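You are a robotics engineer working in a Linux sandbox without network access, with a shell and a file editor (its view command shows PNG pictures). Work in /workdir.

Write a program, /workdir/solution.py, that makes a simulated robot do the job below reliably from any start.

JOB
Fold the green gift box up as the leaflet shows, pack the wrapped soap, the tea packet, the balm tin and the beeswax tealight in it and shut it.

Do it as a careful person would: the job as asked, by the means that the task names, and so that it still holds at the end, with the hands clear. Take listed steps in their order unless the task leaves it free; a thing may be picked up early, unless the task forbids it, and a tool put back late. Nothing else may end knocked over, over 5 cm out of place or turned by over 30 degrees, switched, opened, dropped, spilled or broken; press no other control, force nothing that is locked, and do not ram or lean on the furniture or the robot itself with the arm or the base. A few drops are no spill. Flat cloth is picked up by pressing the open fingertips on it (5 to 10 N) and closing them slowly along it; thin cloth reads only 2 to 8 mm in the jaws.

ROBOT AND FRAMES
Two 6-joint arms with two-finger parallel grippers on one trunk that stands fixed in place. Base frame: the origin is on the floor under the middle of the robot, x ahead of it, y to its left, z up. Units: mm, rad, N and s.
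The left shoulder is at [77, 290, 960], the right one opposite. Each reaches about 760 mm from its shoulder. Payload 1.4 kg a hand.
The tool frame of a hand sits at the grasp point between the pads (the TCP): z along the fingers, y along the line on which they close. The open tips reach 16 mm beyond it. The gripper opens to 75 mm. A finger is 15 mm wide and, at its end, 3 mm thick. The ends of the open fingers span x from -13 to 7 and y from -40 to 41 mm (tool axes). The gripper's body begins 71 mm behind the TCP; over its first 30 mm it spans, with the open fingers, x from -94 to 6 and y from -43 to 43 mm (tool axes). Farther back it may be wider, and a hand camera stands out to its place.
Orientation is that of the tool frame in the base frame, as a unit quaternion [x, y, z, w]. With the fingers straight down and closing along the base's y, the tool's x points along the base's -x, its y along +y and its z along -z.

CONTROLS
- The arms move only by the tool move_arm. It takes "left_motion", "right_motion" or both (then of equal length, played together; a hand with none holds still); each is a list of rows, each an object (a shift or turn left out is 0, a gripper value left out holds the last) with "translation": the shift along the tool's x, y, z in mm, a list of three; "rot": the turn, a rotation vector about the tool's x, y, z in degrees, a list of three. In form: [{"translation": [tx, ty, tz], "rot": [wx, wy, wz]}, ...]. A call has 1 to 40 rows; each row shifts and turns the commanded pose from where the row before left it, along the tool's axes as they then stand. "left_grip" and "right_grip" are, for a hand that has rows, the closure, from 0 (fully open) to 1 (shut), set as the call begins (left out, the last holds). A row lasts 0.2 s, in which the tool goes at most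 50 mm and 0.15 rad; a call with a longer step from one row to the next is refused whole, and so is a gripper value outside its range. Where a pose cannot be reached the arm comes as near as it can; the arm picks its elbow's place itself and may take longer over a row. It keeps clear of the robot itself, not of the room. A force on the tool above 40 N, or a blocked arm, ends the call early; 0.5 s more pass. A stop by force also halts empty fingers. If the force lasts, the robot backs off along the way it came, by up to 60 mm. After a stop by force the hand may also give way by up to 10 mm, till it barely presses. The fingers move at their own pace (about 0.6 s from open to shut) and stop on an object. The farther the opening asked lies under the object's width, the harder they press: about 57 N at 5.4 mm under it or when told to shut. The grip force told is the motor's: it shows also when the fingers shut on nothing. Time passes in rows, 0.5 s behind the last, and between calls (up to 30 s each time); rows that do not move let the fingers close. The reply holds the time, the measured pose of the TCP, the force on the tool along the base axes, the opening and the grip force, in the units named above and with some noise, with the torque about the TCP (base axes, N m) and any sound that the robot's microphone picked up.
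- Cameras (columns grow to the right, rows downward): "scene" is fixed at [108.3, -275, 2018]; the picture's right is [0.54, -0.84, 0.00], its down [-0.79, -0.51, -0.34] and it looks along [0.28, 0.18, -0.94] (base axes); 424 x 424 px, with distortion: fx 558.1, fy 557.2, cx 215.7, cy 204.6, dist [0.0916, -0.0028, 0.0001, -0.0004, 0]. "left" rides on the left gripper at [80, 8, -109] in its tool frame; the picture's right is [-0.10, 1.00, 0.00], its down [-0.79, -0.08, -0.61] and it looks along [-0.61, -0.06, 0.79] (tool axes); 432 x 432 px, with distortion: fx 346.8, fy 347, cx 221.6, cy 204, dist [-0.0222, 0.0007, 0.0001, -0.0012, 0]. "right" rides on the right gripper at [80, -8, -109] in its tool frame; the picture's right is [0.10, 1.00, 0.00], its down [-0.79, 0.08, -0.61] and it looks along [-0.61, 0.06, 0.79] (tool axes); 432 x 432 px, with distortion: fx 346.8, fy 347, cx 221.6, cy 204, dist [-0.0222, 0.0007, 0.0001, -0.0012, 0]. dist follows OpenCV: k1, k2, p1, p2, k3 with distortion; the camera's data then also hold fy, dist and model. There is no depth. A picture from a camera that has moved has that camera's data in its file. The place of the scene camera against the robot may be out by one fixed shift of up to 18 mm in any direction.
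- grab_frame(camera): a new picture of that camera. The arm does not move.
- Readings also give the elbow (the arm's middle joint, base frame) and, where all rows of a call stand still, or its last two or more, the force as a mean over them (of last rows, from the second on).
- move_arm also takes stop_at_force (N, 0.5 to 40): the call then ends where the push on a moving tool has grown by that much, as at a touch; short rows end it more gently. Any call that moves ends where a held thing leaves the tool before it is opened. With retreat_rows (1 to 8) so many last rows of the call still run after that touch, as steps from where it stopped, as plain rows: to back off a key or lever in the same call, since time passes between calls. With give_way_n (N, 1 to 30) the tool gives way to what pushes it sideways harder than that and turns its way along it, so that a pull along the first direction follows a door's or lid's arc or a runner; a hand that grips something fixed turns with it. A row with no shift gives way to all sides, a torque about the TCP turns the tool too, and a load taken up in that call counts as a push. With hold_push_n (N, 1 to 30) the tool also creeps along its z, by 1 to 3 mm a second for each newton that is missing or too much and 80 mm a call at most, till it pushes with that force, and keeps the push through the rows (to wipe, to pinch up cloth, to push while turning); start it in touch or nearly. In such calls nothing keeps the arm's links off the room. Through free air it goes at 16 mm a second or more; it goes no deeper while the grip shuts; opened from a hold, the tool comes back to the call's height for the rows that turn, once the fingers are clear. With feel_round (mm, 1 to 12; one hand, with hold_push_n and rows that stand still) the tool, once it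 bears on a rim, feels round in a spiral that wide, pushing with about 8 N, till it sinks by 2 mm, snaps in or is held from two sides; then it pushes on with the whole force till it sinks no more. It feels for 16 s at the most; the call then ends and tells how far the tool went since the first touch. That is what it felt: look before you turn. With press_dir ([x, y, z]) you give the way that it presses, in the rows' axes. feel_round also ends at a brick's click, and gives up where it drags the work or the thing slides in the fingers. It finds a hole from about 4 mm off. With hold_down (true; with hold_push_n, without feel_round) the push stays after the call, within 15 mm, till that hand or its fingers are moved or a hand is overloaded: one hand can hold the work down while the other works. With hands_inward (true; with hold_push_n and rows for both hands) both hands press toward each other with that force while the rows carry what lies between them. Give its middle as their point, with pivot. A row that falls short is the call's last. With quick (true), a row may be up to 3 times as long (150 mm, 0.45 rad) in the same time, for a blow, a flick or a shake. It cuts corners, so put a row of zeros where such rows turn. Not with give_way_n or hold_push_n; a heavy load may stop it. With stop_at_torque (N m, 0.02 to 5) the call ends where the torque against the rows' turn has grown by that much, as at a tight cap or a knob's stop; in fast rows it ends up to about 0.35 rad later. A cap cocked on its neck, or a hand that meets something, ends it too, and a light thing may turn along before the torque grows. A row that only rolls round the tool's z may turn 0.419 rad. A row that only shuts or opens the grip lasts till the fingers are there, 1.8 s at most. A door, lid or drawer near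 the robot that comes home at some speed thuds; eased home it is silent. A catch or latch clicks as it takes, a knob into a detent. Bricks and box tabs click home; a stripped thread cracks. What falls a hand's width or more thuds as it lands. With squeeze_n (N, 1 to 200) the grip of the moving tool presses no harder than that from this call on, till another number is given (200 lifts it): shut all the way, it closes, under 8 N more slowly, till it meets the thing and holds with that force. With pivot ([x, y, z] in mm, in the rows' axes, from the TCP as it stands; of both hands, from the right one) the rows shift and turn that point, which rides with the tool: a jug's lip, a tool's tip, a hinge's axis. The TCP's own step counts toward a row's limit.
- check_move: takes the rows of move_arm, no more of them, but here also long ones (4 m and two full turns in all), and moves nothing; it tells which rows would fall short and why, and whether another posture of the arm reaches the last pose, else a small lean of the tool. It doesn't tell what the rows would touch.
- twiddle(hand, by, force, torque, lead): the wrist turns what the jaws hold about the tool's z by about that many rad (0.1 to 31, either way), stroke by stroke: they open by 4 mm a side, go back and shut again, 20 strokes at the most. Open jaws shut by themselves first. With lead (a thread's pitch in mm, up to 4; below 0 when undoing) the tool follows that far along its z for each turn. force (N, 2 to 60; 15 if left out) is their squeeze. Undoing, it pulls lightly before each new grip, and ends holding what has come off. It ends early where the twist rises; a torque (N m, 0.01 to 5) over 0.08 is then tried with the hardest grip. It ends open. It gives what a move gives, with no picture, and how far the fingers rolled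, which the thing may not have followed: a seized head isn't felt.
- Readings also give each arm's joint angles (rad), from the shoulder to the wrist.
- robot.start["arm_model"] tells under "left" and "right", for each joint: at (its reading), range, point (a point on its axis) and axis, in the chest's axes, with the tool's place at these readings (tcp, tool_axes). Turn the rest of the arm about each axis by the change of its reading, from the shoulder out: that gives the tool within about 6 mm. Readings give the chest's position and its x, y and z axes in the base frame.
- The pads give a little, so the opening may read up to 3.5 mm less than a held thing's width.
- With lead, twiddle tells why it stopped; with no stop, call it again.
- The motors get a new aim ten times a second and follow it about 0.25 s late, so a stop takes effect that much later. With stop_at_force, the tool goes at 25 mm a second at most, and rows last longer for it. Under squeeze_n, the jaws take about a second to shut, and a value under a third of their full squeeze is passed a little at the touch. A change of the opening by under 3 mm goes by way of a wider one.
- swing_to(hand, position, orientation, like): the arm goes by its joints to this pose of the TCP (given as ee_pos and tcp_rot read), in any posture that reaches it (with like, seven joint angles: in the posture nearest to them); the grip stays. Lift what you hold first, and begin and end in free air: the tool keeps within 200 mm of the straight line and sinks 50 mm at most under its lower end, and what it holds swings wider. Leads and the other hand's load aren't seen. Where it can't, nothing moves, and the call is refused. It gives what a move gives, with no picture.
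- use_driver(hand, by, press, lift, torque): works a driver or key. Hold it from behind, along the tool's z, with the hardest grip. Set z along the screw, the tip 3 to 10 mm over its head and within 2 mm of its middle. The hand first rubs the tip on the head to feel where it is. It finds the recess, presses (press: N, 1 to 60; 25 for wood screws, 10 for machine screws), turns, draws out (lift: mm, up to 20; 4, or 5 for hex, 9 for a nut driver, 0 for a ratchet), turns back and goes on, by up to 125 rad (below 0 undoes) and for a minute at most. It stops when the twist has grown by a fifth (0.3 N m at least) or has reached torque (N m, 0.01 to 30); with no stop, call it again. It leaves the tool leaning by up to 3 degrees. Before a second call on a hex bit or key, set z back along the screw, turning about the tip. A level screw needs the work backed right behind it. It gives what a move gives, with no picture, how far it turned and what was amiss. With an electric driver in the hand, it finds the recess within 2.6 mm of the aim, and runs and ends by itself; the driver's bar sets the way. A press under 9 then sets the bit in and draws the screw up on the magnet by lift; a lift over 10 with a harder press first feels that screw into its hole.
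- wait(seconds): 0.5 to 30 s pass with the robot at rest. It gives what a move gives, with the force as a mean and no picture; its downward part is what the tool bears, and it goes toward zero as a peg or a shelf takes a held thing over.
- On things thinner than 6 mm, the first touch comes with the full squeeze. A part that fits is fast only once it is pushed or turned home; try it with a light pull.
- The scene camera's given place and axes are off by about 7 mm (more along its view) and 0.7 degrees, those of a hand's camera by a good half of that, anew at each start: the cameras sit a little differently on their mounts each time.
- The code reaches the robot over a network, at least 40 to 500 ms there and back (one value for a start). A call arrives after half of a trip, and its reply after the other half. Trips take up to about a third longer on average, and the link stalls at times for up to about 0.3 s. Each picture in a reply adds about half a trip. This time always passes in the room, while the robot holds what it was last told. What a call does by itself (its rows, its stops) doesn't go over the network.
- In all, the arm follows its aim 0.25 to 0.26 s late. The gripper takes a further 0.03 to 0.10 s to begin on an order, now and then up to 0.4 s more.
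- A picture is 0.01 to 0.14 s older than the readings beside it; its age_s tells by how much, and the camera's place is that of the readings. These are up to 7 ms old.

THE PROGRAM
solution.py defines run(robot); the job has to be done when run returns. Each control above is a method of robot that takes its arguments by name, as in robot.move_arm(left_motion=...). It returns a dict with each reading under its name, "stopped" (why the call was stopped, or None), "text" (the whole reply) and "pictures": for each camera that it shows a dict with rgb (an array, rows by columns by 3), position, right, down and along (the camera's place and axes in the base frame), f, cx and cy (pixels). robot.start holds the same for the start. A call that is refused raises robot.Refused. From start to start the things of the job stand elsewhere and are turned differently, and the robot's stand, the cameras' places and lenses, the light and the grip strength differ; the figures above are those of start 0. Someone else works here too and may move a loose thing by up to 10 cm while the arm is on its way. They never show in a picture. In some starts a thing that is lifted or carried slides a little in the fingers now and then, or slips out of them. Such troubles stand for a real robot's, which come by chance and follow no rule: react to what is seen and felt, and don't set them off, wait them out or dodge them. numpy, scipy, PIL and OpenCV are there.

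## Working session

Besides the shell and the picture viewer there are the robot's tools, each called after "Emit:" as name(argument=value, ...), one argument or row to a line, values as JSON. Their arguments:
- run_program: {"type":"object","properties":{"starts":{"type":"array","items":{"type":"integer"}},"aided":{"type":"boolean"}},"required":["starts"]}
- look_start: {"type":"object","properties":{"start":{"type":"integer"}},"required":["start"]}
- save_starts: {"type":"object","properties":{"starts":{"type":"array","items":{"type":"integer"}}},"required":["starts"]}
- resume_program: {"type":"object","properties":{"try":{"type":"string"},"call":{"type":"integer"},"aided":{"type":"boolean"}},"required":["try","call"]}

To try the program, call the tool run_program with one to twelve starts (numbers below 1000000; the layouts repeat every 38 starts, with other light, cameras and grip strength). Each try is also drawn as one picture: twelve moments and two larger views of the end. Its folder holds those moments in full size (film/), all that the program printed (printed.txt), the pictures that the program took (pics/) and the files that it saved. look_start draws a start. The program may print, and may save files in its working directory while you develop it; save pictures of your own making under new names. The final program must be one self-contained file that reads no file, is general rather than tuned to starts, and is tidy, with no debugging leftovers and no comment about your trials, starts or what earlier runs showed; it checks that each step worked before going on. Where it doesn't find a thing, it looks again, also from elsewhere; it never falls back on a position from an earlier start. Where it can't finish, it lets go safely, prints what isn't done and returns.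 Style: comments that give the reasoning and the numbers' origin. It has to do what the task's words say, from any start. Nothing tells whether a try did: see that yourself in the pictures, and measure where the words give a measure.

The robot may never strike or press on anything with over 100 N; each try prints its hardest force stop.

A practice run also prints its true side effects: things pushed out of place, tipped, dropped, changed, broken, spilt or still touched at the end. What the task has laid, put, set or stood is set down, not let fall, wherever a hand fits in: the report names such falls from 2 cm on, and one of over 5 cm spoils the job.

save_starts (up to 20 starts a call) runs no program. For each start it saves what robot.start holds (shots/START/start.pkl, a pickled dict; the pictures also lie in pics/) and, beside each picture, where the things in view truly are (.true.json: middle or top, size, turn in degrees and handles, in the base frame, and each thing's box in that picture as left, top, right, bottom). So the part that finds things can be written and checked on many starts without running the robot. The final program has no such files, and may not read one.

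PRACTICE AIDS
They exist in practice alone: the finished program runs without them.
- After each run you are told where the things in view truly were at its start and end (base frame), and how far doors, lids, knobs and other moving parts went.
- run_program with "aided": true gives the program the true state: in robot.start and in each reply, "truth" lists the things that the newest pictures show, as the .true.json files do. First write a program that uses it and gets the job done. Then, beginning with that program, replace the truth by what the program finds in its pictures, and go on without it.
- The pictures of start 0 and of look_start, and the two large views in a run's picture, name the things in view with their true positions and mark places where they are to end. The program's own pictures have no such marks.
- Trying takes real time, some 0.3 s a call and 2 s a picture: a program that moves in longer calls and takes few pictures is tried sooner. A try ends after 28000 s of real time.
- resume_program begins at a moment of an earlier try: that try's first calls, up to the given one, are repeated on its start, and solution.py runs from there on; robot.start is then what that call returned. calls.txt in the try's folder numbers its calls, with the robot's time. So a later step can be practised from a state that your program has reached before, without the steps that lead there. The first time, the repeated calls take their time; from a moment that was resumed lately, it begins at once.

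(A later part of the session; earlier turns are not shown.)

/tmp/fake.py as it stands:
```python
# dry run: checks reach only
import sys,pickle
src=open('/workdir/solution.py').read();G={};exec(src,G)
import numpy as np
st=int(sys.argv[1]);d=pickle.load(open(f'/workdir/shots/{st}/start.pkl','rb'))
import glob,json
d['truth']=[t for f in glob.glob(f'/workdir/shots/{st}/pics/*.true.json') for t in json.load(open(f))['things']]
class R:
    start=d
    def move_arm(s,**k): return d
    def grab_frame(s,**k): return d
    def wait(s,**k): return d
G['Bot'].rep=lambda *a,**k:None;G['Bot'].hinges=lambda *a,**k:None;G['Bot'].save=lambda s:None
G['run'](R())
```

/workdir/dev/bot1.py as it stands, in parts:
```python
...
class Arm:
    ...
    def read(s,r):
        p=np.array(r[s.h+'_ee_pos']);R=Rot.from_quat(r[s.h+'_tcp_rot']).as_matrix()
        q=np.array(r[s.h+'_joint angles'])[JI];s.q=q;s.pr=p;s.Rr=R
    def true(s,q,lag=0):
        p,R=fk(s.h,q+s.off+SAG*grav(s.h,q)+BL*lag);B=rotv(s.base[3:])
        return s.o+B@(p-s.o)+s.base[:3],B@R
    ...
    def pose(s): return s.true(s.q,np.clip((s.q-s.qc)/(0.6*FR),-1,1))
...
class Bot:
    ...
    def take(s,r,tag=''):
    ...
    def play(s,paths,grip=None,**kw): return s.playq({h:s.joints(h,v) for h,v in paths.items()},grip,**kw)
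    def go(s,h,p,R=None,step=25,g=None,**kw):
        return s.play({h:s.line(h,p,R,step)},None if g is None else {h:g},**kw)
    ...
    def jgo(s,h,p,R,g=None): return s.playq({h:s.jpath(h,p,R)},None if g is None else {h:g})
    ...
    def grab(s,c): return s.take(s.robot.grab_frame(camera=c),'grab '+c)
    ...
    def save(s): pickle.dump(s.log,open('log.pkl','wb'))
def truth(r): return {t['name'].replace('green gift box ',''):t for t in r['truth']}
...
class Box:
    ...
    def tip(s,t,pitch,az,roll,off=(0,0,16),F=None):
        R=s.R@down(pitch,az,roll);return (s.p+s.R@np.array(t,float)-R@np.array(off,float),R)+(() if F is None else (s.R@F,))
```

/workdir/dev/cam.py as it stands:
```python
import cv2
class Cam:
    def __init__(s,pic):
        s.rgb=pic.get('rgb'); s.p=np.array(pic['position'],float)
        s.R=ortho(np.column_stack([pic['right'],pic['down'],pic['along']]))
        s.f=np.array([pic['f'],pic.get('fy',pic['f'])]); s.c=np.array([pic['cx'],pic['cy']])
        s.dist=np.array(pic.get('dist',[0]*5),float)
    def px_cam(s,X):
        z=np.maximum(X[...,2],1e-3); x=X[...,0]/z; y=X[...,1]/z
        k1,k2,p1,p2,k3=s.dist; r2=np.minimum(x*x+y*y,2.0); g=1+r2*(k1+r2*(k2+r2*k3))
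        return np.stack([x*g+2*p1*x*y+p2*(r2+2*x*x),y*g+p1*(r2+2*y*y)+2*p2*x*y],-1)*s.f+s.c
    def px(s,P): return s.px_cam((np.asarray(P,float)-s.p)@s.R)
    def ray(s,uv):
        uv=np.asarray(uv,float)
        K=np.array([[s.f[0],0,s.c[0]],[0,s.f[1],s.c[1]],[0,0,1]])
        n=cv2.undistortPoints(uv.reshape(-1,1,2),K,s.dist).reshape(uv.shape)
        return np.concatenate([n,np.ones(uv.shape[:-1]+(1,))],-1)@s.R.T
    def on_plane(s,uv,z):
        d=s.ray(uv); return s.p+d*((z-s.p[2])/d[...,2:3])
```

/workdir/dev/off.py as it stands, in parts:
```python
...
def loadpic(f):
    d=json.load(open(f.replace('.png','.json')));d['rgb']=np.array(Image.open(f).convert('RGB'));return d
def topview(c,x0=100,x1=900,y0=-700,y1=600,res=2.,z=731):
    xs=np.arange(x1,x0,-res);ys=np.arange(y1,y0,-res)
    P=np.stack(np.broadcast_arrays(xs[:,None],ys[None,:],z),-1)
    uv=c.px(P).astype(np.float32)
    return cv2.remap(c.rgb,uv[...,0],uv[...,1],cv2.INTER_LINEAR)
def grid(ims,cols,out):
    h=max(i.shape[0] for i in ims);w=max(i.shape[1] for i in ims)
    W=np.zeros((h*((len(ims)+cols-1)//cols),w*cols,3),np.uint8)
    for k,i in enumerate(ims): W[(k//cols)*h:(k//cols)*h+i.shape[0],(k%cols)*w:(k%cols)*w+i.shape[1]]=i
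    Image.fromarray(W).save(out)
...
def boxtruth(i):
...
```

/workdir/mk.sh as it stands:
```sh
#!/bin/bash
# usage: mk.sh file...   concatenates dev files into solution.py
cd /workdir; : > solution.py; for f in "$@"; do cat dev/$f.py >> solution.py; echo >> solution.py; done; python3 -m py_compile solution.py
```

```bash
cd /workdir; cat dev/e4.py; cat runs/009_start19/printed.txt | cut -c1-220; ls runs/012_start19 runs/012_start19/pics; cat start0/pics/000_scene.true.json 2>/dev/null | head -c 1500; python3 - <<'E'
import json
T=json.load(open('/workdir/shots/19/pics/000_scene.true.json'))
for t in T['things']: print({k:v for k,v in t.items() if k!='box'})
E
```

```text
def run(robot):
    b=Bot(robot,19);B=Box([396,-121],9.1)
    H=lambda z:B.tip([0,20,z],25,-70,0)
    b.jgo('right',*B.tip([0,-195,70],0,90,90),g=1);b.jgo('left',*H(60),g=1)
    b.go('left',*H(10));b.go('left',*H(-10),step=5)
    b.grab('right');print(list(truth(b.last)))
    for pit,roll,g,off in ((0,90,1,(0,0,16)),(15,90,1,(0,0,16)),(30,90,1,(0,0,16)),(30,90,0.7,(0,-12,16)),(45,90,0.7,(0,-12,16)),(-10,90,1,(0,0,16)),(0,180,1,(5,0,16))):
        if roll==180: continue
        W=lambda y,z:B.tip([0,y,z],pit,90,roll,off)
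        if b.arm['right'].motor(*W(-190,30))[1]<0.05: print('skip',pit);continue
        def rep(t):
            p,R=b.arm['right'].pose();T=truth(b.last)
            print(pit,g,t,(p+R@off-B.p)@B.R,b.r['right_force'],[T.get(k,{}).get('now') for k in('front wall','wall top','inner wall')])
        b.go('right',*W(-190,30),g=g);b.go('right',*W(-186,6));b.go('right',*W(-186,-2),step=3);rep('down')
        b.go('right',*W(-164,-1),step=4);rep('push')
        for y,z in ((-164,5),(-163,10),(-162,16),(-158,24)):
            b.go('right',*W(y,z),step=3);rep('up')
        b.go('right',*W(-190,30))
    b.save()
['green gift box', 'wrapped soap', 'inside', 'tea packet', 'balm tin', 'beeswax tealight', 'back wall', 'inner wall', 'left side', 'wall top', 'right side', 'front wall', 'left back ear', 'right back ear', 'lid', 'left f
0 1 down [   0.2 -184.6    0. ] [1.1, -1.2, 4.9] [-0.0, -0.0, -0.0]
0 1 push [  -0.3 -177.1   -1.3] [6.3, -3.1, -0.5] [-0.0, -0.0, -0.0]
0 1 up [  -1.3 -177.7   -0.1] [1.1, -4.4, -2.4] [0.8, 0.0, -0.0]
0 1 up [  -0.7 -177.4    5.7] [0.3, -4.9, -2.6] [2.7, 1.4, 1.1]
0 1 up [  -0.6 -176.4   12.2] [-0.4, -5.8, -2.9] [4.8, 2.9, 2.5]
0 1 up [  -0.7 -174.6   19.7] [-0.3, -4.2, -2.7] [7.5, 4.5, 3.8]
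15 1 down [  -3.8 -182.6    0.4] [-2.7, -1.2, 5.1] [-0.0, 0.5, 0.8]
15 1 push [  -2.2 -177.9   -0.4] [5.9, -6.0, 0.9] [-0.0, 0.5, 0.6]
15 1 up [  -3.1 -177.6   -0.4] [3.3, -5.8, -2.4] [0.0, 0.5, 0.6]
15 1 up [  -3.3 -177.3    3.6] [2.0, -5.2, -3.5] [2.2, 0.6, 0.6]
15 1 up [  -2.8 -176.9    9.5] [-0.4, -5.7, -2.9] [4.2, 2.0, 1.6]
15 1 up [  -2.1 -174.5   21.2] [5.8, -5.4, -2.7] [8.3, 5.3, 4.6]
30 1 down [  -1.3 -182.6    0.9] [-0.3, -0.4, 5.2] [-0.0, 0.5, 0.6]
30 1 push [   0.2 -177.7    0.5] [5.9, -6.6, 0.8] [-0.0, 0.5, 0.6]
30 1 up [   0.  -177.8    0.4] [3.0, -5.6, -1.8] [-0.0, 0.5, 0.6]
30 1 up [  -0.5 -177.9    0.5] [5.9, -6.2, -2.1] [0.1, 0.5, 0.6]
30 1 up [  -2.7 -162.9   10.2] [5.1, -1.6, -2.5] [0.9, 0.6, 0.6]
30 1 up [  -4.2 -158.2   19.3] [6.4, -2.0, -2.7] [0.9, 0.6, 0.6]
30 0.7 down [  -0.3 -187.7    1.5] [-0.2, -3.1, 5.3] [0.9, 0.6, 0.6]
30 0.7 push [   0.9 -177.1    0.4] [5.9, -6.4, 0.8] [0.9, 0.6, 0.6]
30 0.7 up [   0.4 -177.1    0.8] [5.8, -5.6, -1.3] [0.9, 0.6, 0.6]
30 0.7 up [   0.6 -176.3    2.7] [7.0, -5.9, -3.8] [2.3, 0.6, 0.6]
30 0.7 up [   0.8 -176.6    7.3] [4.7, -5.4, -3.5] [3.6, 1.6, 1.2]
30 0.7 up [   0.6 -175.1   16. ] [6.3, -6.0, -1.7] [6.4, 4.0, 3.4]
45 0.7 down [  -3.4 -183.6    1.1] [-6.7, 0.5, 4.2] [-0.0, 0.7, 0.9]
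45 0.7 push [  -2.2 -178.2    1.2] [5.0, -10.3, 2.3] [-0.0, 0.7, 0.9]
45 0.7 up [  -2.5 -177.6    1.3] [6.7, -8.0, -0.4] [-0.0, 0.7, 0.8]
45 0.7 up [  -2.3 -177.5    1.7] [7.3, -8.0, -2.9] [-0.0, 0.7, 0.8]
45 0.7 up [  -1.9 -177.9    5.4] [6.2, -8.0, -3.1] [2.1, 0.7, 0.8]
45 0.7 up [  -2.3 -176.9   13. ] [5.8, -8.1, -2.4] [4.5, 2.9, 2.5]
-10 1 down [  -3.  -184.1    0.2] [-0.8, -0.4, 3.7] [-0.0, 0.9, 1.1]
-10 1 push [  -4.3 -181.2    1.4] [-1.3, -4.3, -0.6] [1.0, 0.9, 1.1]
-10 1 up [  -4.3 -181.1    3.8] [-0.7, -5.1, -2.2] [2.6, 1.4, 1.2]
-10 1 up [  -3.5 -180.3    7.8] [1.6, -4.4, -2.4] [3.9, 2.4, 2.0]
-10 1 up [  -4.2 -179.3   13.3] [0.1, -4.6, -2.3] [5.7, 3.8, 3.4]
-10 1 up [  -3.5 -177.2   21.4] [-0.1, -5.1, -2.2] [8.0, 5.9, 5.3]
runs/012_start19:
calls.txt
film
film.png
log.pkl
pics
printed.txt
solution.py

runs/012_start19/pics:
000_left.json
000_left.png
000_right.json
000_right.png
000_scene.json
000_scene.png
007_left.json
007_left.png
008_scene.json
008_scene.png
{'name': 'green gift box', 'centre': [396.0, -121.0, 731.0], 'size': [173.0, 138.0, 3.0], 'yaw': 9.0, 'tilt': 0, 'foot_top_z': [730.0, 733.0]}
{'name': 'wrapped soap', 'centre': [287.0, 224.0, 739.0], 'size': [60.0, 40.0, 18.0], 'yaw': -91.0, 'tilt': 0, 'foot_top_z': [730.0, 748.0]}
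{'name': 'green gift box inside', 'top': [395.0, -120.0, 733.0], 'size': [146.0, 101.0], 'yaw': 9.0}
{'name': 'tea packet', 'centre': [340.0, 333.0, 739.0], 'size': [60.0, 44.0, 18.0], 'yaw': -2.0, 'tilt': 0, 'foot_top_z': [730.0, 748.0]}
{'name': 'balm tin', 'centre': [415.0, 407.0, 739.0], 'size': [50.0, 50.0, 18.0], 'yaw': -110.0, 'tilt': 0, 'foot_top_z': [730.0, 748.0]}
{'name': 'beeswax tealight', 'centre': [462.0, 180.0, 738.0], 'size': [39.0, 39.0, 16.0], 'yaw': -125.0, 'tilt': 0, 'foot_top_z': [730.0, 746.0]}
{'name': 'green gift box left back ear', 'centre': [272.0, -47.0, 731.0], 'handles': [[278.0, -24.0, 731.0]], 'moves': 'turns', 'axis': [0.99, 0.15, 0.0], 'pivot': [275.0, -74.0, 731.0], 'now': 0.0, 'shut_open': [90.0, 0.0]}
{'name': 'green gift box left lid wing', 'centre': [268.0, 46.0, 731.0], 'handles': [[252.0, 55.0, 731.0]], 'moves': 'turns', 'axis': [-0.15, 0.99, 0.0], 'pivot': [286.0, 46.0, 731.0], 'now': 0.0, 'shut_open': [90.0, 0.0]}
{'name': 'green gift box lid flap', 'centre': [354.0, 142.0, 731.0], 'handles': [[352.0, 154.0, 731.0]], 'moves': 'turns', 'axis': [0.99, 0.15, 0.0], 'pivot': [358.0, 122.0, 731.0], 'now': 0.0, 'shut_open': [90.0, 0.0]}
{'name': 'green gift box back wall', 'centre': [381.0, -29.0, 731.0], 'moves': 'turns', 'axis': [0.99, 0.15, 0.0], 'pivot': [385.0, -53.0, 731.0], 'now': -0.0, 'shut_open': [90.0, 0.0]}
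{'name': 'green gift box lid', 'centre': [367.0, 59.0, 731.0], 'moves': 'turns', 'axis': [0.99, 0.15, 0.0], 'pivot': [377.0, -5.0, 731.0], 'now': -0.0, 'shut_open': [90.0, 0.0]}
{'name': 'green gift box left side', 'centre': [286.0, -139.0, 731.0], 'moves': 'turns', 'axis': [-0.15, 0.99, 0.0], 'pivot': [310.0, -135.0, 731.0], 'now': 0.0, 'shut_open': [90.0, 0.0]}
{'name': 'green gift box right lid wing', 'centre': [466.0, 77.0, 731.0], 'handles': [[479.0, 91.0, 731.0]], 'moves': 'turns', 'axis': [0.15, -0.99, 0.0], 'pivot': [448.0, 71.0, 731.0], 'now': 0.0, 'shut_open': [90.0, 0.0]}
{'name': 'green gift box left front ear', 'centre': [301.0, -232.0, 731.0], 'handles': [[314.0, -253.0, 731.0]], 'moves': 'turns', 'axis': [-0.99, -0.15, 0.0], 'pivot': [295.0, -204.0, 731.0], 'now': -0.0, 'shut_open': [90.0, 0.0]}
{'name': 'green gift box right back ear', 'centre': [491.0, -12.0, 731.0], 'handles': [[483.0, 8.0, 731.0]], 'moves': 'turns', 'axis': [0.99, 0.15, 0.0], 'pivot': [496.0, -39.0, 731.0], 'now': 0.0, 'shut_open': [90.0, 0.0]}
{'name': 'mould tube', 'centre': [302.0, 520.0, 772.0], 'size': [35.0, 35.0, 85.0], 'yaw': -90.0, 'tilt': 0, 'foot_top_z': [730.0, 815.0]}
```

```bash
cd /workdir; cat runs/011_start19/printed.txt | cut -c1-200 | head -8; cat > dev/e7.py <<'E'
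def run(robot):
    b=Bot(robot,19);B=Box([396,-121],9.1)
    H=lambda z,F=None:B.tip([30,55,z],30,-80,0,F=F)
    b.jgo('right',*B.tip([-150,-20,70],0,0,90),g=1);b.jgo('left',*H(60),g=1)
    b.go('left',*H(15));b.go('left',*H(4),step=3);b.play({'left':[H(3,[0,0,-f]) for f in(3,6,9,12)]});b.rep('left','hold',B)
    for pit,roll,g,off,f in ((0,90,1,(0,0,16),2.5),(10,90,0.5,(0,-19,16),2.5),(0,90,0.5,(0,-19,16),4)):
        W=lambda x,z,f=0:B.tip([x,-20,z],pit,0,roll,off,F=[f,0,0])
        def rep(t,pic=False):
            if pic: b.grab('right')
            a=b.arm['right'];p,R=a.pose();T=truth(b.last);x=T.get('green gift box',{})
            print(b.n,t,(p+R@off-B.p)@B.R,np.round(1000*(a.q-a.qc)).astype(int),[T.get(k,{}).get('now') for k in('left side',)],x.get('centre'),x.get('tilt'))
        b.go('right',*W(-146,30)[:2],g=g);b.go('right',*W(-144,6)[:2],step=8);rep('over',1)
        b.go('right',*W(-143,-1)[:2],step=2);rep('down',1)
        b.play({'right':[W(-143+6*k,-1,f*k) for k in(.25,.5,.75,1)]});rep('push',1)
        for z in (1,3,6,10,15):
            b.play({'right':[W(-137+z*.15,z-1,f),W(-137+z*.15,z,f)]},ff=1);rep(z,z in(1,6))
        if truth(b.last)['left side']['now']>8: break
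        b.go('right',*W(-146,30)[:2])
    else:
        b.save();return
    L=49.6;W0=W;W=lambda s,z,f=0:W0(s-86.4,z,f);h='right';r=rep
    b.play({h:[W(-L+5+k*2,15,f*(1-k/10)) for k in range(1,11)]});r('in')
    rr=L*.6
    arc=lambda th:(-rr*np.cos(th*D)-3*np.sin(th*D),rr*np.sin(th*D)+3*abs(np.cos(th*D)))
    for th in (60,90,110,130,150):
        b.play({h:[W(*arc(t),1.5) for t in range(40,th+1,10)]});r(th,1)
        if th==110: b.take(robot.wait(seconds=5));r('held')
        b.play({h:[W(*arc(t)) for t in range(th-10,25,-10)]+[W(-L,15)]});r('rel')
        b.take(robot.wait(seconds=8));r('wait')
    b.save()
E
./mk.sh kin cam cal0 bot1 e7; python3 /tmp/fake.py 19 | grep -A1 REACH
```

```text
5 hold l p [29.7 57.1  6.2] err [-0.4  2.2  3.1] dq [  -9 -109  -43  -35   -7    6] F [-2.1, 4.1, 17.4] 0.0
8 over [-153.9  -24.1    5.6] [  9 -18 -10  41  -8   6] [0.0, -0.0, 0.1] [396.0, -122.0, 731.0] 0
9 down [-148.3  -22.8   -0.9] [  4 -28 -11  29  -8   0] [0.0, -0.0, 0.1] [396.0, -122.0, 731.0] 0
10 push [-135.   -20.6    0.6] [ 14  -8  40 109 -30  -9] [-0.0, -0.0, 0.1] [396.0, -122.0, 731.0] 0
11 22 [-102.2  -17.2   26.4] [  6  21  14 -16 -12   0] [0.0, -0.0, 0.1] [396.0, -122.0, 731.0] 0
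12 50 [-104.9  -21.9   41.6] [  5  17  24 -21  -7  15] [0.0, -0.0, 0.1] [396.0, -122.0, 731.0] 0
13 60 [-105.   -24.    24.9] [  8 -16  16  16   4  15] [0.0, -0.0, 0.1] [396.0, -122.0, 731.0] 0
14 75 [-98.7 -24.3  28.3] [  8 -16  18 -13   3  11] [0.0, -0.0, 0.1] [396.0, -122.0, 731.0] 0
```

Emit:
run_program(
  starts=[19],
  aided=true,
)

```text
start 19: the program ran to its end; ended at 56 s after 50 calls; force stops 0; side effects: sampler is still touched; picture: runs/013_start19/film.png
truly, at the start (base frame, mm): green gift box middle [396.0, -121.0, 731.0], turned 9.0 degrees; wrapped soap middle [287.0, 224.0, 739.0], turned -91.0 degrees; green gift box inside top [395.0, -120.0, 733.0], turned 9.0 degrees; tea packet middle [340.0, 333.0, 739.0], turned -2.0 degrees; balm tin middle [415.0, 407.0, 739.0], turned -110.0 degrees; beeswax tealight middle [462.0, 180.0, 738.0], turned -125.0 degrees; green gift box left back ear middle [272.0, -47.0, 731.0], turned to 0.0 degrees (shut 90.0, open 0.0); green gift box left lid wing middle [268.0, 46.0, 731.0], turned to 0.0 degrees (shut 90.0, open 0.0); green gift box lid flap middle [354.0, 142.0, 731.0], turned to 0.0 degrees (shut 90.0, open 0.0); green gift box back wall middle [381.0, -29.0, 731.0], turned to -0.0 degrees (shut 90.0, open 0.0); green gift box lid middle [367.0, 59.0, 731.0], turned to -0.0 degrees (shut 90.0, open 0.0); green gift box left side middle [286.0, -139.0, 731.0], turned to 0.0 degrees (shut 90.0, open 0.0); green gift box right lid wing middle [466.0, 77.0, 731.0], turned to 0.0 degrees (shut 90.0, open 0.0); green gift box left front ear middle [301.0, -232.0, 731.0], turned to -0.0 degrees (shut 90.0, open 0.0); green gift box right back ear middle [491.0,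 -12.0, 731.0], turned to 0.0 degrees (shut 90.0, open 0.0); mould tube middle [302.0, 520.0, 772.0], turned -90.0 degrees
truly, at the end (base frame, mm): green gift box middle [397.0, -123.0, 731.0], turned 9.0 degrees; wrapped soap middle [287.0, 224.0, 739.0], turned -91.0 degrees; green gift box inside top [397.0, -121.0, 733.0], turned 9.0 degrees; tea packet middle [340.0, 333.0, 739.0], turned -2.0 degrees; balm tin middle [415.0, 407.0, 739.0], turned -110.0 degrees; beeswax tealight middle [462.0, 180.0, 738.0], turned -125.0 degrees; green gift box back wall middle [382.0, -30.0, 731.0], turned to 0.1 degrees (shut 90.0, open 0.0); green gift box left side middle [287.0, -141.0, 732.0], turned to 0.0 degrees (shut 90.0, open 0.0); green gift box right back ear middle [492.0, -13.0, 732.0], turned to 0.1 degrees (shut 90.0, open 0.0); green gift box left front ear middle [303.0, -234.0, 732.0], turned to -0.0 degrees (shut 90.0, open 0.0); green gift box right side middle [507.0, -105.0, 732.0], turned to 0.1 degrees (shut 90.0, open 0.0); green gift box left back ear middle [273.0, -49.0, 732.0], turned to 0.1 degrees (shut 90.0, open 0.0); green gift box lid middle [368.0, 57.0, 732.0], turned to -0.1 degrees (shut 90.0, open 0.0); green gift box right lid wing middle [466.0, 76.0, 732.0], turned to 0.0 degrees (shut 90.0, open 0.0); green gift box front wall middle [412.0, -215.0, 732.0], turned to -0.0 degrees (shut 90.0, open 0.0); green gift box wall top middle [417.0, -243.0, 732.0], turned to -0.0 degrees (shut 90.0, open 0.0)
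truly, parts that move: green gift box left back ear turns from 90 (shut) to 0 (open) degrees: 0 at the start, 0 to 0.1 on the way, 0.1 at the end; green gift box left lid wing turns from 90 (shut) to 0 (open) degrees: 0 at the start, 0 to 0 on the way, -0 at the end; green gift box lid flap turns from 90 (shut) to 0 (open) degrees: 0 at the start, 0 to 0 on the way, 0 at the end; green gift box back wall turns from 90 (shut) to 0 (open) degrees: -0 at the start, -0 to 0.1 on the way, 0.1 at the end; green gift box lid turns from 90 (shut) to 0 (open) degrees: -0 at the start, -0.1 to -0 on the way, -0.1 at the end; green gift box left side turns from 90 (shut) to 0 (open) degrees: 0 at the start, 0 to 3.5 on the way, 0 at the end; green gift box right lid wing turns from 90 (shut) to 0 (open) degrees: 0 at the start, 0 to 0 on the way, 0 at the end; green gift box left front ear turns from 90 (shut) to 0 (open) degrees: -0 at the start, -0 to -0 on the way, -0 at the end
5 hold l p [27.8 58.6  5.2] err [-2.2  3.6  2.2] dq [  -9 -108  -46  -47  -17    7] F [-1.6, 3.4, 19.0] 0.0
8 over [-149.4  -23.1    2.7] [  6 -13 -12  21 -11   5] [0.0] [396.0, -122.0, 731.0] 0
10 down [-147.9  -24.1   -1.3] [  2 -26  -6  28 -13  11] [0.0] [396.0, -122.0, 731.0] 0
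12 push [-136.2  -21.5   -0.1] [  9 -17  28  54 -20   2] [0.0] [396.0, -122.0, 731.0] 0
14 1 [-136.6  -21.6    0.6] [ 10  31  29  49 -20   0] [1.9] [396.0, -122.0, 731.0] 0
15 3 [-136.3  -21.6    2.2] [ 10  31  32  45 -19   0] [3.5] [396.0, -122.0, 731.0] 0
17 6 [-133.6  -22.1    5.1] [  8  32  31  37 -17   1] [0.7] [396.0, -122.0, 731.0] 0
18 10 [-111.4  -17.9   15.1] [  7  22  15 -10 -12   2] [0.7] [396.0, -122.0, 731.0] 0
19 15 [-110.6  -18.5   20.4] [  6  18  21 -17 -10   3] [0.7] [396.0, -122.0, 731.0] 0
23 over [-151.4  -20.6    2.9] [  0 -17  -7  19 -12  -4] [0.7] [396.0, -122.0, 731.0] 0
25 down [-149.7  -20.6   -0.8] [  1 -32  -6  31 -11   2] [0.7] [396.0, -122.0, 731.0] 0
27 push [-148.3  -19.3   -0.8] [ 12 -18  32  89 -37  -4] [0.7] [396.0, -122.0, 731.0] 0
29 1 [-118.9  -17.2    6.9] [  5  23  13  14 -16  -5] [0.8] [397.0, -123.0, 731.0] 0
30 3 [-115.5  -17.1    9.2] [  4  24  14   0 -15  -5] [0.8] [397.0, -123.0, 731.0] 0
32 6 [-111.4  -15.8   14. ] [  4  19  16 -14 -14  -4] [0.8] [397.0, -123.0, 731.0] 0
33 10 [-110.9  -15.9   18. ] [  5  19  16 -14 -10  -3] [0.8] [397.0, -123.0, 731.0] 0
34 15 [-111.   -15.8   22. ] [  6  22  18 -17  -8  -2] [0.8] [397.0, -123.0, 731.0] 0
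38 over [-148.9  -21.5    3.4] [  6 -16  -9  13  14  13] [0.8] [397.0, -123.0, 731.0] 0
40 down [-148.   -21.6    2.1] [  1 -38  -2  31   5   9] [-0.0] [397.0, -123.0, 731.0] 0
42 push [-145.3  -20.7    3.2] [  8 -24  43 123 -12  -8] [0.0] [397.0, -123.0, 731.0] 0
44 1 [-101.   -12.4   10.1] [  3  19  14   2 -11  -8] [0.0] [397.0, -123.0, 731.0] 0
45 3 [-99.9 -12.   10.5] [  3  25  14  -7 -11  -8] [0.0] [397.0, -123.0, 731.0] 0
47 6 [-98.3 -12.6  13.1] [  2  27  14 -14 -11  -9] [0.0] [397.0, -123.0, 731.0] 0
48 10 [-97.9 -12.3  17.4] [  3  26  15 -15 -11  -8] [0.0] [397.0, -123.0, 731.0] 0
49 15 [-97.5 -11.8  23.3] [  4  21  17 -14 -11  -8] [0.0] [397.0, -123.0, 731.0] 0
```

```bash
cd /workdir; ls runs/013_start19/pics/*.png; python3 - <<'E'
exec(open('dev/off.py').read())
fs=sorted(glob.glob('runs/013_start19/pics/*right.png'))[1:]
ims=[]
for f in fs:
    im=np.array(Image.open(f).convert('RGB'))[130:270,140:330]
    im=cv2.resize(im,None,fx=1.7,fy=1.7,interpolation=cv2.INTER_CUBIC);cv2.putText(im,f[-13:-10],(3,15),0,.5,(255,255,0));ims.append(im)
grid(ims,5,'/tmp/a.png')
E
```

```text
runs/013_start19/pics/000_left.png
runs/013_start19/pics/000_right.png
runs/013_start19/pics/000_scene.png
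runs/013_start19/pics/010_right.png
runs/013_start19/pics/012_right.png
runs/013_start19/pics/015_right.png
runs/013_start19/pics/017_right.png
runs/013_start19/pics/020_right.png
runs/013_start19/pics/027_right.png
runs/013_start19/pics/030_right.png
runs/013_start19/pics/032_right.png
runs/013_start19/pics/034_right.png
runs/013_start19/pics/038_right.png
runs/013_start19/pics/045_right.png
runs/013_start19/pics/047_right.png
runs/013_start19/pics/050_right.png
runs/013_start19/pics/052_right.png
runs/013_start19/pics/056_right.png
```

View /tmp/a.png

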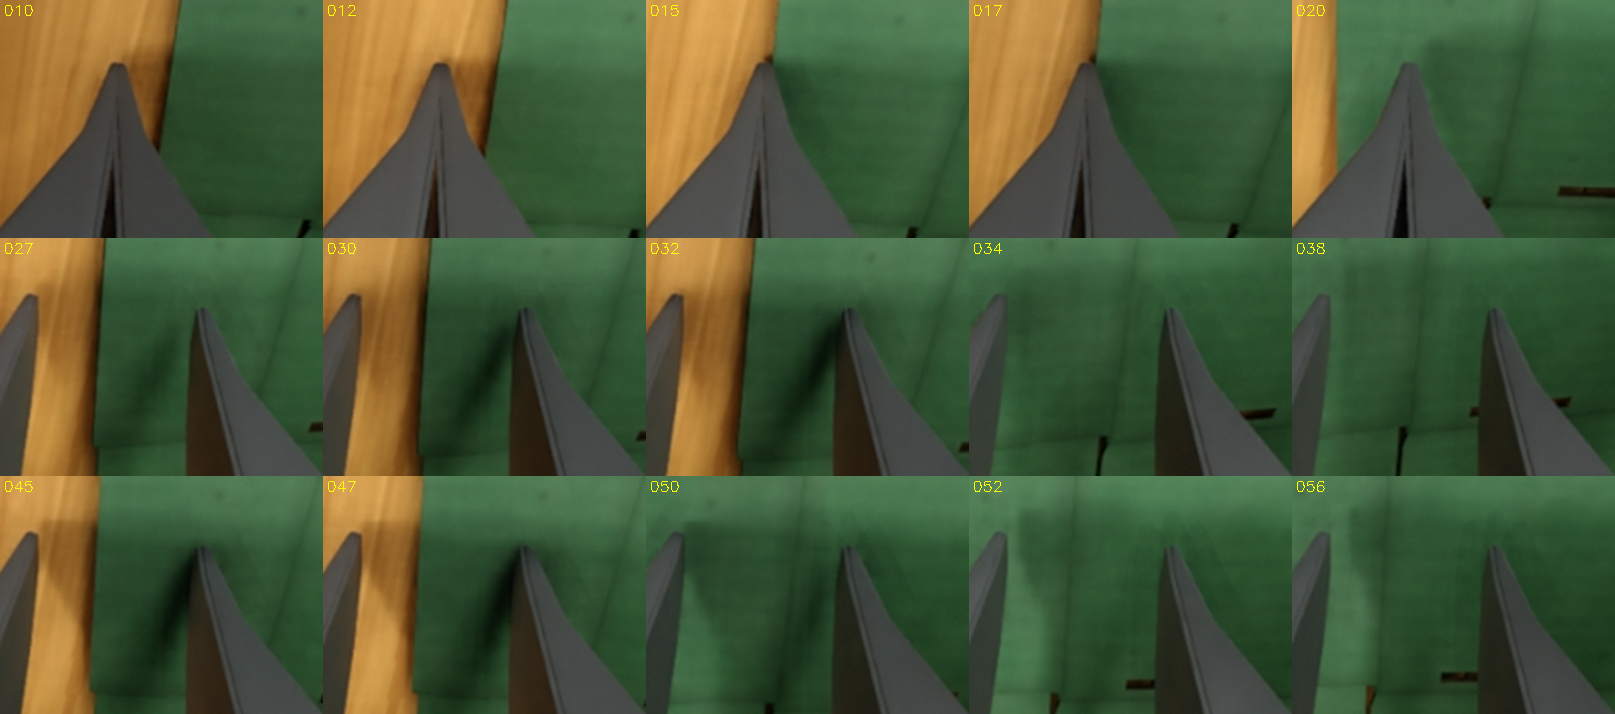

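```bash
cd /workdir; cat > dev/e8.py <<'E'
def run(robot):
    b=Bot(robot,19);B=Box([396,-121],9.1)
    H=lambda z,F=None:B.tip([30,55,z],30,-80,0,F=F)
    b.jgo('right',*B.tip([-150,-20,70],0,0,90),g=1);b.jgo('left',*H(60),g=1)
    b.go('left',*H(15));b.go('left',*H(4),step=3);b.play({'left':[H(3,[0,0,-f]) for f in(3,7,11,16)]});b.rep('left','hold',B)
    b.grab('right');L=49.6;h='right'
    for pit,roll,g,off,f in ((10,90,1,(0,2,16),7),(5,90,1,(0,2,16),10),(15,90,0.3,(0,-26,16),8)):
        W=lambda s,z,f=0,fz=0:B.tip([s-86.4,-20,z],pit,0,roll,off,F=[f,0,fz])
        def r(t,pic=False):
            if pic: b.grab('right')
            a=b.arm['right'];p,R=a.pose();T=truth(b.last);x=T.get('green gift box',{})
            print(b.n,t,(p+R@off-B.p)@B.R,np.round(1000*(a.q-a.qc)).astype(int),[T.get(k,{}).get('now') for k in('left side',)],x.get('centre'),x.get('tilt'))
        b.go('right',*W(-L-8,30)[:2],g=g);b.go('right',*W(-L-4,8)[:2],step=8);r('over',1)
        b.go('right',*W(-L-3,0)[:2],step=2);r('down')
        b.play({'right':[W(-L-3+3*k,0,f*k) for k in(.2,.4,.6,.8,1)]});r('push',1)
        A=lambda t,f:W(-L*np.cos(t*D),L*np.sin(t*D),f*np.cos(t*D)+1*np.sin(t*D),-f*np.sin(t*D)+1*np.cos(t*D))
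        t0=0
        for t1 in (4,8,14,22,32,45,60):
            b.play({'right':[A(t,f) for t in np.linspace(t0,t1,4)[1:]]});r(t1);t0=t1
            if t1>4 and truth(b.last)['left side']['now']<2: break
        if truth(b.last)['left side']['now']>8: break
        b.go('right',*W(-L-8,30)[:2])
    else:
        b.save();return
    b.play({h:[A(60,k) for k in(4,2,1)]+[W(-L*.5-10,L*.87,0),W(-L-15,30)]});r('rel',1)
    b.go(h,*W(-L-10,8)[:2]);r('low')
    rr=L*.6
    arc=lambda th:(-rr*np.cos(th*D)-3*np.sin(th*D),rr*np.sin(th*D)+3*abs(np.cos(th*D)))
    for th in (60,90,110,130,150):
        b.play({h:[W(*arc(t),1.5) for t in range(20,th+1,10)]});r(th,1)
        if th==110: b.take(robot.wait(seconds=5));r('held')
        b.play({h:[W(*arc(t)) for t in range(th-10,15,-10)]+[W(-L,10)]});r('rel')
        b.take(robot.wait(seconds=8));r('wait')
    b.save()
E
./mk.sh kin cam cal0 bot1 e8; python3 /tmp/fake.py 19 | grep -A1 REACH
```

```text
(no output)
```

Emit:
run_program(
  starts=[19],
  aided=true,
)

```text
start 19: the program ran to its end; ended at 44 s after 33 calls; force stops 0; side effects: sampler is still touched; picture: runs/014_start19/film.png
truly, at the start (base frame, mm): green gift box middle [396.0, -121.0, 731.0], turned 9.0 degrees; wrapped soap middle [287.0, 224.0, 739.0], turned -91.0 degrees; green gift box inside top [395.0, -120.0, 733.0], turned 9.0 degrees; tea packet middle [340.0, 333.0, 739.0], turned -2.0 degrees; balm tin middle [415.0, 407.0, 739.0], turned -110.0 degrees; beeswax tealight middle [462.0, 180.0, 738.0], turned -125.0 degrees; green gift box left back ear middle [272.0, -47.0, 731.0], turned to 0.0 degrees (shut 90.0, open 0.0); green gift box left lid wing middle [268.0, 46.0, 731.0], turned to 0.0 degrees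 (shut 90.0, open 0.0); green gift box lid flap middle [354.0, 142.0, 731.0], turned to 0.0 degrees (shut 90.0, open 0.0); green gift box back wall middle [381.0, -29.0, 731.0], turned to -0.0 degrees (shut 90.0, open 0.0); green gift box lid middle [367.0, 59.0, 731.0], turned to -0.0 degrees (shut 90.0, open 0.0); green gift box left side middle [286.0, -139.0, 731.0], turned to 0.0 degrees (shut 90.0, open 0.0); green gift box right lid wing middle [466.0, 77.0, 731.0], turned to 0.0 degrees (shut 90.0, open 0.0); green gift box left front ear middle [301.0, -232.0, 731.0], turned to -0.0 degrees (shut 90.0, open 0.0); green gift box right back ear middle [491.0, -12.0, 731.0], turned to 0.0 degrees (shut 90.0, open 0.0); mould tube middle [302.0, 520.0, 772.0], turned -90.0 degrees
truly, at the end (base frame, mm): green gift box middle [397.0, -122.0, 731.0], turned 9.0 degrees; wrapped soap middle [287.0, 224.0, 739.0], turned -91.0 degrees; green gift box inside top [397.0, -120.0, 733.0], turned 9.0 degrees; tea packet middle [340.0, 333.0, 739.0], turned -2.0 degrees; balm tin middle [415.0, 407.0, 739.0], turned -110.0 degrees; beeswax tealight middle [462.0, 180.0, 738.0], turned -125.0 degrees; green gift box back wall middle [383.0, -29.0, 731.0], turned to 0.2 degrees (shut 90.0, open 0.0); green gift box left side middle [288.0, -139.0, 732.0], turned to 0.0 degrees (shut 90.0, open 0.0); green gift box right back ear middle [492.0, -13.0, 732.0], turned to 0.2 degrees (shut 90.0, open 0.0); green gift box left front ear middle [303.0, -233.0, 732.0], turned to 0.0 degrees (shut 90.0, open 0.0); green gift box right side middle [507.0, -105.0, 732.0], turned to 0.1 degrees (shut 90.0, open 0.0); green gift box lid middle [369.0, 58.0, 732.0], turned to -0.1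 degrees (shut 90.0, open 0.0); green gift box front wall middle [412.0, -215.0, 732.0], turned to -0.0 degrees (shut 90.0, open 0.0); green gift box left back ear middle [273.0, -47.0, 732.0], turned to 0.2 degrees (shut 90.0, open 0.0); green gift box right lid wing middle [467.0, 77.0, 732.0], turned to 0.0 degrees (shut 90.0, open 0.0); green gift box wall top middle [417.0, -242.0, 732.0], turned to -0.0 degrees (shut 90.0, open 0.0)
truly, parts that move: green gift box left back ear turns from 90 (shut) to 0 (open) degrees: 0 at the start, 0 to 0.2 on the way, 0.2 at the end; green gift box left lid wing turns from 90 (shut) to 0 (open) degrees: 0 at the start, 0 to 0 on the way, -0 at the end; green gift box lid flap turns from 90 (shut) to 0 (open) degrees: 0 at the start, 0 to 0 on the way, 0 at the end; green gift box back wall turns from 90 (shut) to 0 (open) degrees: -0 at the start, -0 to 0.2 on the way, 0.2 at the end; green gift box lid turns from 90 (shut) to 0 (open) degrees: -0 at the start, -0.1 to -0 on the way, -0.1 at the end; green gift box left side turns from 90 (shut) to 0 (open) degrees: 0 at the start, 0 to 0.1 on the way, 0 at the end; green gift box right lid wing turns from 90 (shut) to 0 (open) degrees: 0 at the start, 0 to 0 on the way, 0 at the end; green gift box left front ear turns from 90 (shut) to 0 (open) degrees: -0 at the start, -0 to -0 on the way, 0 at the end
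5 hold l p [28.4 59.2  5.1] err [-1.6  4.1  2.1] dq [  -9 -132  -60  -72  -23   10] F [-1.3, 3.7, 23.1] 0.0
9 over [-149.4  -22.1    4. ] [ 11 -15  -9  31  -9  17] [0.0] [396.0, -122.0, 731.0] 0
10 down [-146.6  -22.7   -0.5] [  4 -30 -10  39 -13   9] [0.0] [396.0, -122.0, 731.0] 0
12 push [-131.6  -20.1    1.5] [ 13  -4  52 152 -41 -18] [-0.0] [397.0, -122.0, 731.0] 0
13 4 [-67.9  -8.2  34.5] [  6  17   5   6 -15 -12] [0.0] [397.0, -122.0, 731.0] 0
14 8 [-64.8  -8.1  38.6] [  4  19   7 -16 -16 -13] [0.0] [397.0, -122.0, 731.0] 0
18 over [-153.4  -24.1    2.6] [  4 -14   6  21  12   9] [0.1] [397.0, -122.0, 731.0] 0
19 down [-150.7  -25.1   -1.2] [ -1 -31   3  32   7   5] [0.1] [397.0, -122.0, 731.0] 0
21 push [-54.8  -9.   26.6] [  1   1  15  23 -11 -17] [0.1] [397.0, -122.0, 731.0] 0
22 4 [-42.8  -7.3  42.3] [ -2  21  13   0 -12 -17] [0.1] [397.0, -122.0, 731.0] 0
23 8 [-40.6  -6.5  45.7] [ -1  24  15 -20 -14 -16] [0.1] [397.0, -122.0, 731.0] 0
27 over [-148.9  -23.2    2.5] [ 5 -8 -7 19 -5 12] [0.1] [397.0, -122.0, 731.0] 0
28 down [-146.8  -22.7   -0.3] [  4 -32  -8  36 -11   6] [0.1] [397.0, -122.0, 731.0] 0
30 push [-72.  -10.8  21.9] [  7  -2  12  21 -17 -19] [0.0] [397.0, -122.0, 731.0] 0
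31 4 [-60.9  -9.   34.3] [  5  27  15 -10 -11 -14] [0.0] [397.0, -122.0, 731.0] 0
32 8 [-60.   -9.7  37.8] [  4  26  17 -23 -11 -13] [0.0] [397.0, -122.0, 731.0] 0
```

```bash
cd /workdir; python3 - <<'E'
exec(open('dev/off.py').read())
ims=[]
for i in (19,4,30,0,1,2,3,5):
    c=Cam(loadpic(f'shots/{i}/pics/000_scene.png'))
    im=topview(c,100,900,-750,550,res=3.3,z=730)
    for x in range(200,901,100):
        r=int((900-x)/3.3);im[min(r,im.shape[0]-1),::6]=255;cv2.putText(im,str(x),(0,r),0,.35,(255,255,0))
    for y in range(-600,501,200):
        k=int((550-y)/3.3);im[::6,k]=255;cv2.putText(im,str(y),(k,im.shape[0]-3),0,.35,(255,255,0))
    cv2.putText(im,str(i),(350,20),0,.7,(255,0,255),2)
    ims.append(im)
grid(ims,4,'/tmp/a.png')
E
```

```text
(no output)
```

View /tmp/a.png

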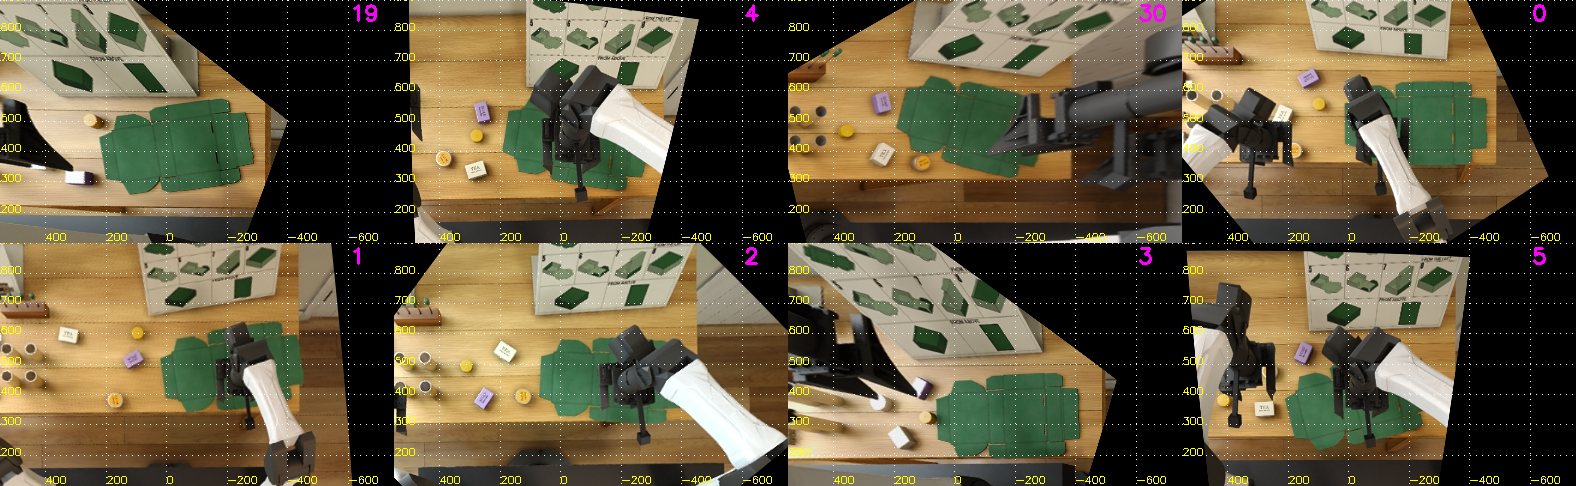

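```bash
cd /workdir; python3 - <<'E'
exec(open('dev/off.py').read())
for i in (4,30):
    c,y=boxtruth(i);print(i,c,y/D)
E
cat > dev/e9.py <<'E'
def run(robot):
    b=Bot(robot,4);T=truth(b.r)['green gift box'];B=Box(T['centre'],T['yaw']);print(T)
    def r(t,pic=False):
        if pic: b.grab('right')
        a=b.arm['right'];p,R=a.pose();T=truth(b.last);x=T.get('green gift box',{})
        print(b.n,t,(p+R@[0,0,16]-B.p)@B.R,np.round(1000*(a.q-a.qc)).astype(int),[T.get(k,{}).get('now') for k in('left side',)],x.get('centre'),x.get('yaw'),x.get('tilt'))
    H=lambda z,F=None:B.tip([10,50,z],30,-60-B.yaw,0,F=F)
    b.jgo('right',*B.tip([-120,-60,120],10,0,90),g=1);b.jgo('left',*H(60),g=1);b.grab('left');b.grab('right')
    b.go('left',*H(15));b.go('left',*H(4),step=3);b.play({'left':[H(3,[0,0,-f]) for f in(2,4,6)]});b.rep('left','hold',B)
    x0=B.p[0]
    for k in range(8):
        L=[]
        for j in range(3):
            B.p[0]-=5;L.append(H(3,[-1.5,0,-6]))
        b.play({'left':L});b.rep('left','drag',B);r('drag')
        if truth(b.last)['green gift box']['centre'][0]<385: break
    p,R=b.arm['left'].pose();b.play({'left':[(p,R,[0,0,-f]) for f in(6,9,12)]})
    b.grab('right');b.grab('scene')
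    T=truth(b.last)['green gift box'];B=Box(T['centre'],T['yaw']);L=49.6;h='right'
    W=lambda s,z,f=0,fz=0:B.tip([s-86.4,-20,z],25,0,90,F=[f,0,fz])
    b.go(h,*W(-L-20,30)[:2]);b.go(h,*W(-L-15,-22)[:2],step=10);r('low',1)
    b.go(h,*W(-L+10,-22)[:2],step=5);r('in',1)
    for s,z in ((-L+14,-14),(-L+16,-8),(-L+18,-2),(-L+20,4),(-L+22,10)):
        b.play({h:[W(s,z,1)]*2});r(z)
    rr=L*.6
    arc=lambda th:(-rr*np.cos(th*D)-3*np.sin(th*D),rr*np.sin(th*D)+3*abs(np.cos(th*D)))
    for th in (40,60,90,110,130,150):
        b.play({h:[W(*arc(t),2*np.sin(t*D),2*np.cos(t*D)) for t in range(20,th+1,10)]});r(th,1)
        if th==110: b.take(robot.wait(seconds=5));r('held')
        b.play({h:[W(*arc(t)) for t in range(th-10,15,-10)]+[W(-L*.8,-3)]});r('rel')
        b.take(robot.wait(seconds=8));r('wait')
    b.save()
E
./mk.sh kin cam cal0 bot1 e9; python3 /tmp/fake.py 4 | grep -A1 REACH
```

```text
4 [ 420. -109.  731.] -10.0
30 [461. -73. 731.] -14.284705828557128
REACH right [ 288.7 -146.8  865.8] -0.22630366455911544 [ 5.5 -1.1 24.1  7.  16.8 22.7]
```

```bash
cd /workdir; sed -i 's/10,0,90)/10,0,-90)/; s/25,0,90,F/25,0,-90,F/' dev/e9.py; ./mk.sh kin cam cal0 bot1 e9; python3 /tmp/fake.py 4 | grep -A1 REACH
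```

```text
(no output)
```

Emit:
run_program(
  starts=[4],
  aided=true,
)

```text
start 4: the program ran to its end; ended at 20 s after 15 calls; force stops 0; side effects: sampler is still touched; picture: runs/015_start4/film.png
truly, at the start (base frame, mm): green gift box middle [420.0, -109.0, 731.0], turned -10.0 degrees; wrapped soap middle [526.0, 245.0, 739.0], turned -168.0 degrees; tea packet middle [341.0, 269.0, 739.0], turned -74.0 degrees; balm tin middle [379.0, 371.0, 739.0], turned -146.0 degrees; beeswax tealight middle [451.0, 264.0, 738.0], turned 98.0 degrees; mould tube middle [352.0, 520.0, 772.0], turned -90.0 degrees; mould tube middle [437.0, 520.0, 772.0], turned -90.0 degrees; green gift box left back ear middle [326.0, 1.0, 731.0], turned to 0.0 degrees (shut 90.0, open 0.0); mould tube middle [352.0, 595.0, 772.0], turned -90.0 degrees; mould tube middle [437.0, 595.0, 772.0], turned -90.0 degrees; green gift box left side middle [310.0, -90.0, 731.0], turned to 0.0 degrees (shut 90.0, open 0.0); green gift box left lid wing middle [352.0, 90.0, 731.0], turned to 0.0 degrees (shut 90.0, open 0.0); green gift box back wall middle [436.0, -17.0, 731.0], turned to -0.0 degrees (shut 90.0, open 0.0); wick pin middle [582.0, 605.0, 800.0], turned -90.0 degrees; green gift box lid middle [451.0, 70.0, 731.0], turned to -0.0 degrees (shut 90.0, open 0.0); green gift box left front ear middle [294.0, -184.0, 731.0], turned to -0.0 degrees (shut 90.0, open 0.0)
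truly, at the end (base frame, mm): green gift box middle [383.0, -108.0, 731.0], turned -9.0 degrees; wrapped soap middle [526.0, 245.0, 739.0], turned -168.0 degrees; green gift box inside top [384.0, -106.0, 733.0], turned -9.0 degrees; tea packet middle [341.0, 269.0, 739.0], turned -74.0 degrees; balm tin middle [379.0, 371.0, 739.0], turned -146.0 degrees; beeswax tealight middle [451.0, 264.0, 738.0], turned 98.0 degrees; green gift box back wall middle [399.0, -15.0, 731.0], turned to 0.0 degrees (shut 90.0, open 0.0); green gift box left side middle [274.0, -89.0, 732.0], turned to 0.1 degrees (shut 90.0, open 0.0); green gift box left front ear middle [258.0, -183.0, 732.0], turned to -0.0 degrees (shut 90.0, open 0.0); green gift box left back ear middle [289.0, 3.0, 732.0], turned to 0.1 degrees (shut 90.0, open 0.0); green gift box right back ear middle [508.0, -34.0, 732.0], turned to 0.1 degrees (shut 90.0, open 0.0); green gift box right side middle [493.0, -126.0, 732.0], turned to 0.1 degrees (shut 90.0, open 0.0); green gift box lid middle [413.0, 72.0, 732.0], turned to -0.0 degrees (shut 90.0, open 0.0); green gift box front wall middle [368.0, -200.0, 732.0], turned to 0.0 degrees (shut 90.0, open 0.0); green gift box left lid wing middle [315.0, 92.0, 732.0], turned to 0.0 degrees (shut 90.0, open 0.0); green gift box right lid wing middle [513.0, 59.0, 732.0], turned to 0.0 degrees (shut 90.0, open 0.0)
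truly, parts that move: green gift box left back ear turns from 90 (shut) to 0 (open) degrees: 0 at the start, 0 to 0.1 on the way, 0.1 at the end; green gift box left side turns from 90 (shut) to 0 (open) degrees: 0 at the start, 0 to 0.1 on the way, 0.1 at the end; green gift box left lid wing turns from 90 (shut) to 0 (open) degrees: 0 at the start, 0 to 0 on the way, 0 at the end; green gift box back wall turns from 90 (shut) to 0 (open) degrees: -0 at the start, -0 to -0 on the way, 0 at the end; green gift box lid turns from 90 (shut) to 0 (open) degrees: -0 at the start, -0 to -0 on the way, -0 at the end; green gift box left front ear turns from 90 (shut) to 0 (open) degrees: -0 at the start, -0 to -0 on the way, -0 at the end; green gift box front wall turns from 90 (shut) to 0 (open) degrees: -0 at the start, -0 to -0 on the way, 0 at the end; green gift box wall top turns from 90 (shut) to 0 (open) degrees: -0 at the start, -0 to -0 on the way, -0 at the end
{'name': 'green gift box', 'centre': [420.0, -109.0, 731.0], 'size': [173.0, 138.0, 3.0], 'yaw': -10.0, 'tilt': 0, 'foot_top_z': [730.0, 733.0]}
7 hold l p [ 3.9 46.   5.2] err [-6.  -3.9  2.2] dq [ -1 -69 -33 -18  -3 -12] F [-0.8, 1.8, 10.8] 0.2
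8 drag l p [19.6 51.1  6.1] err [9.  1.1 2.9] dq [-17 -18 -42 -92   9 -29] F [7.3, -2.5, 4.1] 0.2
8 drag [-105.5  -60.   120. ] [  6  14  -8  13 -13   8] [0.0] [420.0, -109.0, 731.0] -10.0 0
9 drag l p [21.2 52.5  6. ] err [10.4  2.4  2.7] dq [-20 -17 -41 -95  14 -26] F [6.7, -3.0, 4.1] 0.2
9 drag [-90.7 -57.4 120. ] [  6  14  -8  13 -13   8] [0.1] [408.0, -108.0, 731.0] -10.0 0
10 drag l p [20.  52.   6.2] err [9.2 1.9 2.9] dq [-16 -18 -40 -92  22 -27] F [6.7, -2.2, 4.8] 0.2
10 drag [-76.  -54.8 120. ] [  6  14  -8  13 -13   8] [0.1] [395.0, -108.0, 731.0] -10.0 0
11 drag l p [21.6 52.8  6.2] err [10.8  2.8  2.9] dq [-20 -16 -41 -93  23 -32] F [5.9, -2.2, 4.1] 0.2
11 drag [-61.2 -52.2 120. ] [  6  14  -8  13 -13   8] [0.1] [383.0, -108.0, 731.0] -9.0 0
["right hand out of reach, approached as far as the arm can: row 5 (row 5: the arm would meet the robot's body; short by 23.0 mm and 0.052 rad)"]
```

```bash
cd /workdir; sed -i 's/Bot(robot,4)/Bot(robot,30)/; s/\[0\]<385/[0]<420/; s/25,0,-90,F/15,0,-90,F/; s/W(-L-20,30)/W(-L-12,30)/; s/W(-L-15,-22)/W(-L-10,-22)/; s/W(-L+10,-22)/W(-L+4,-22)/' dev/e9.py; ./mk.sh kin cam cal0 bot1 e9; python3 /tmp/fake.py 30 | grep -A1 REACH
```

```text
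REACH left [ 314.5  242.9 1018.2] 0.014246083707533552 [ 2.   1.4 15.3 14.7 15.7  2.   0.   0.2  0.2 -0.3  0.1 -0. ]
```

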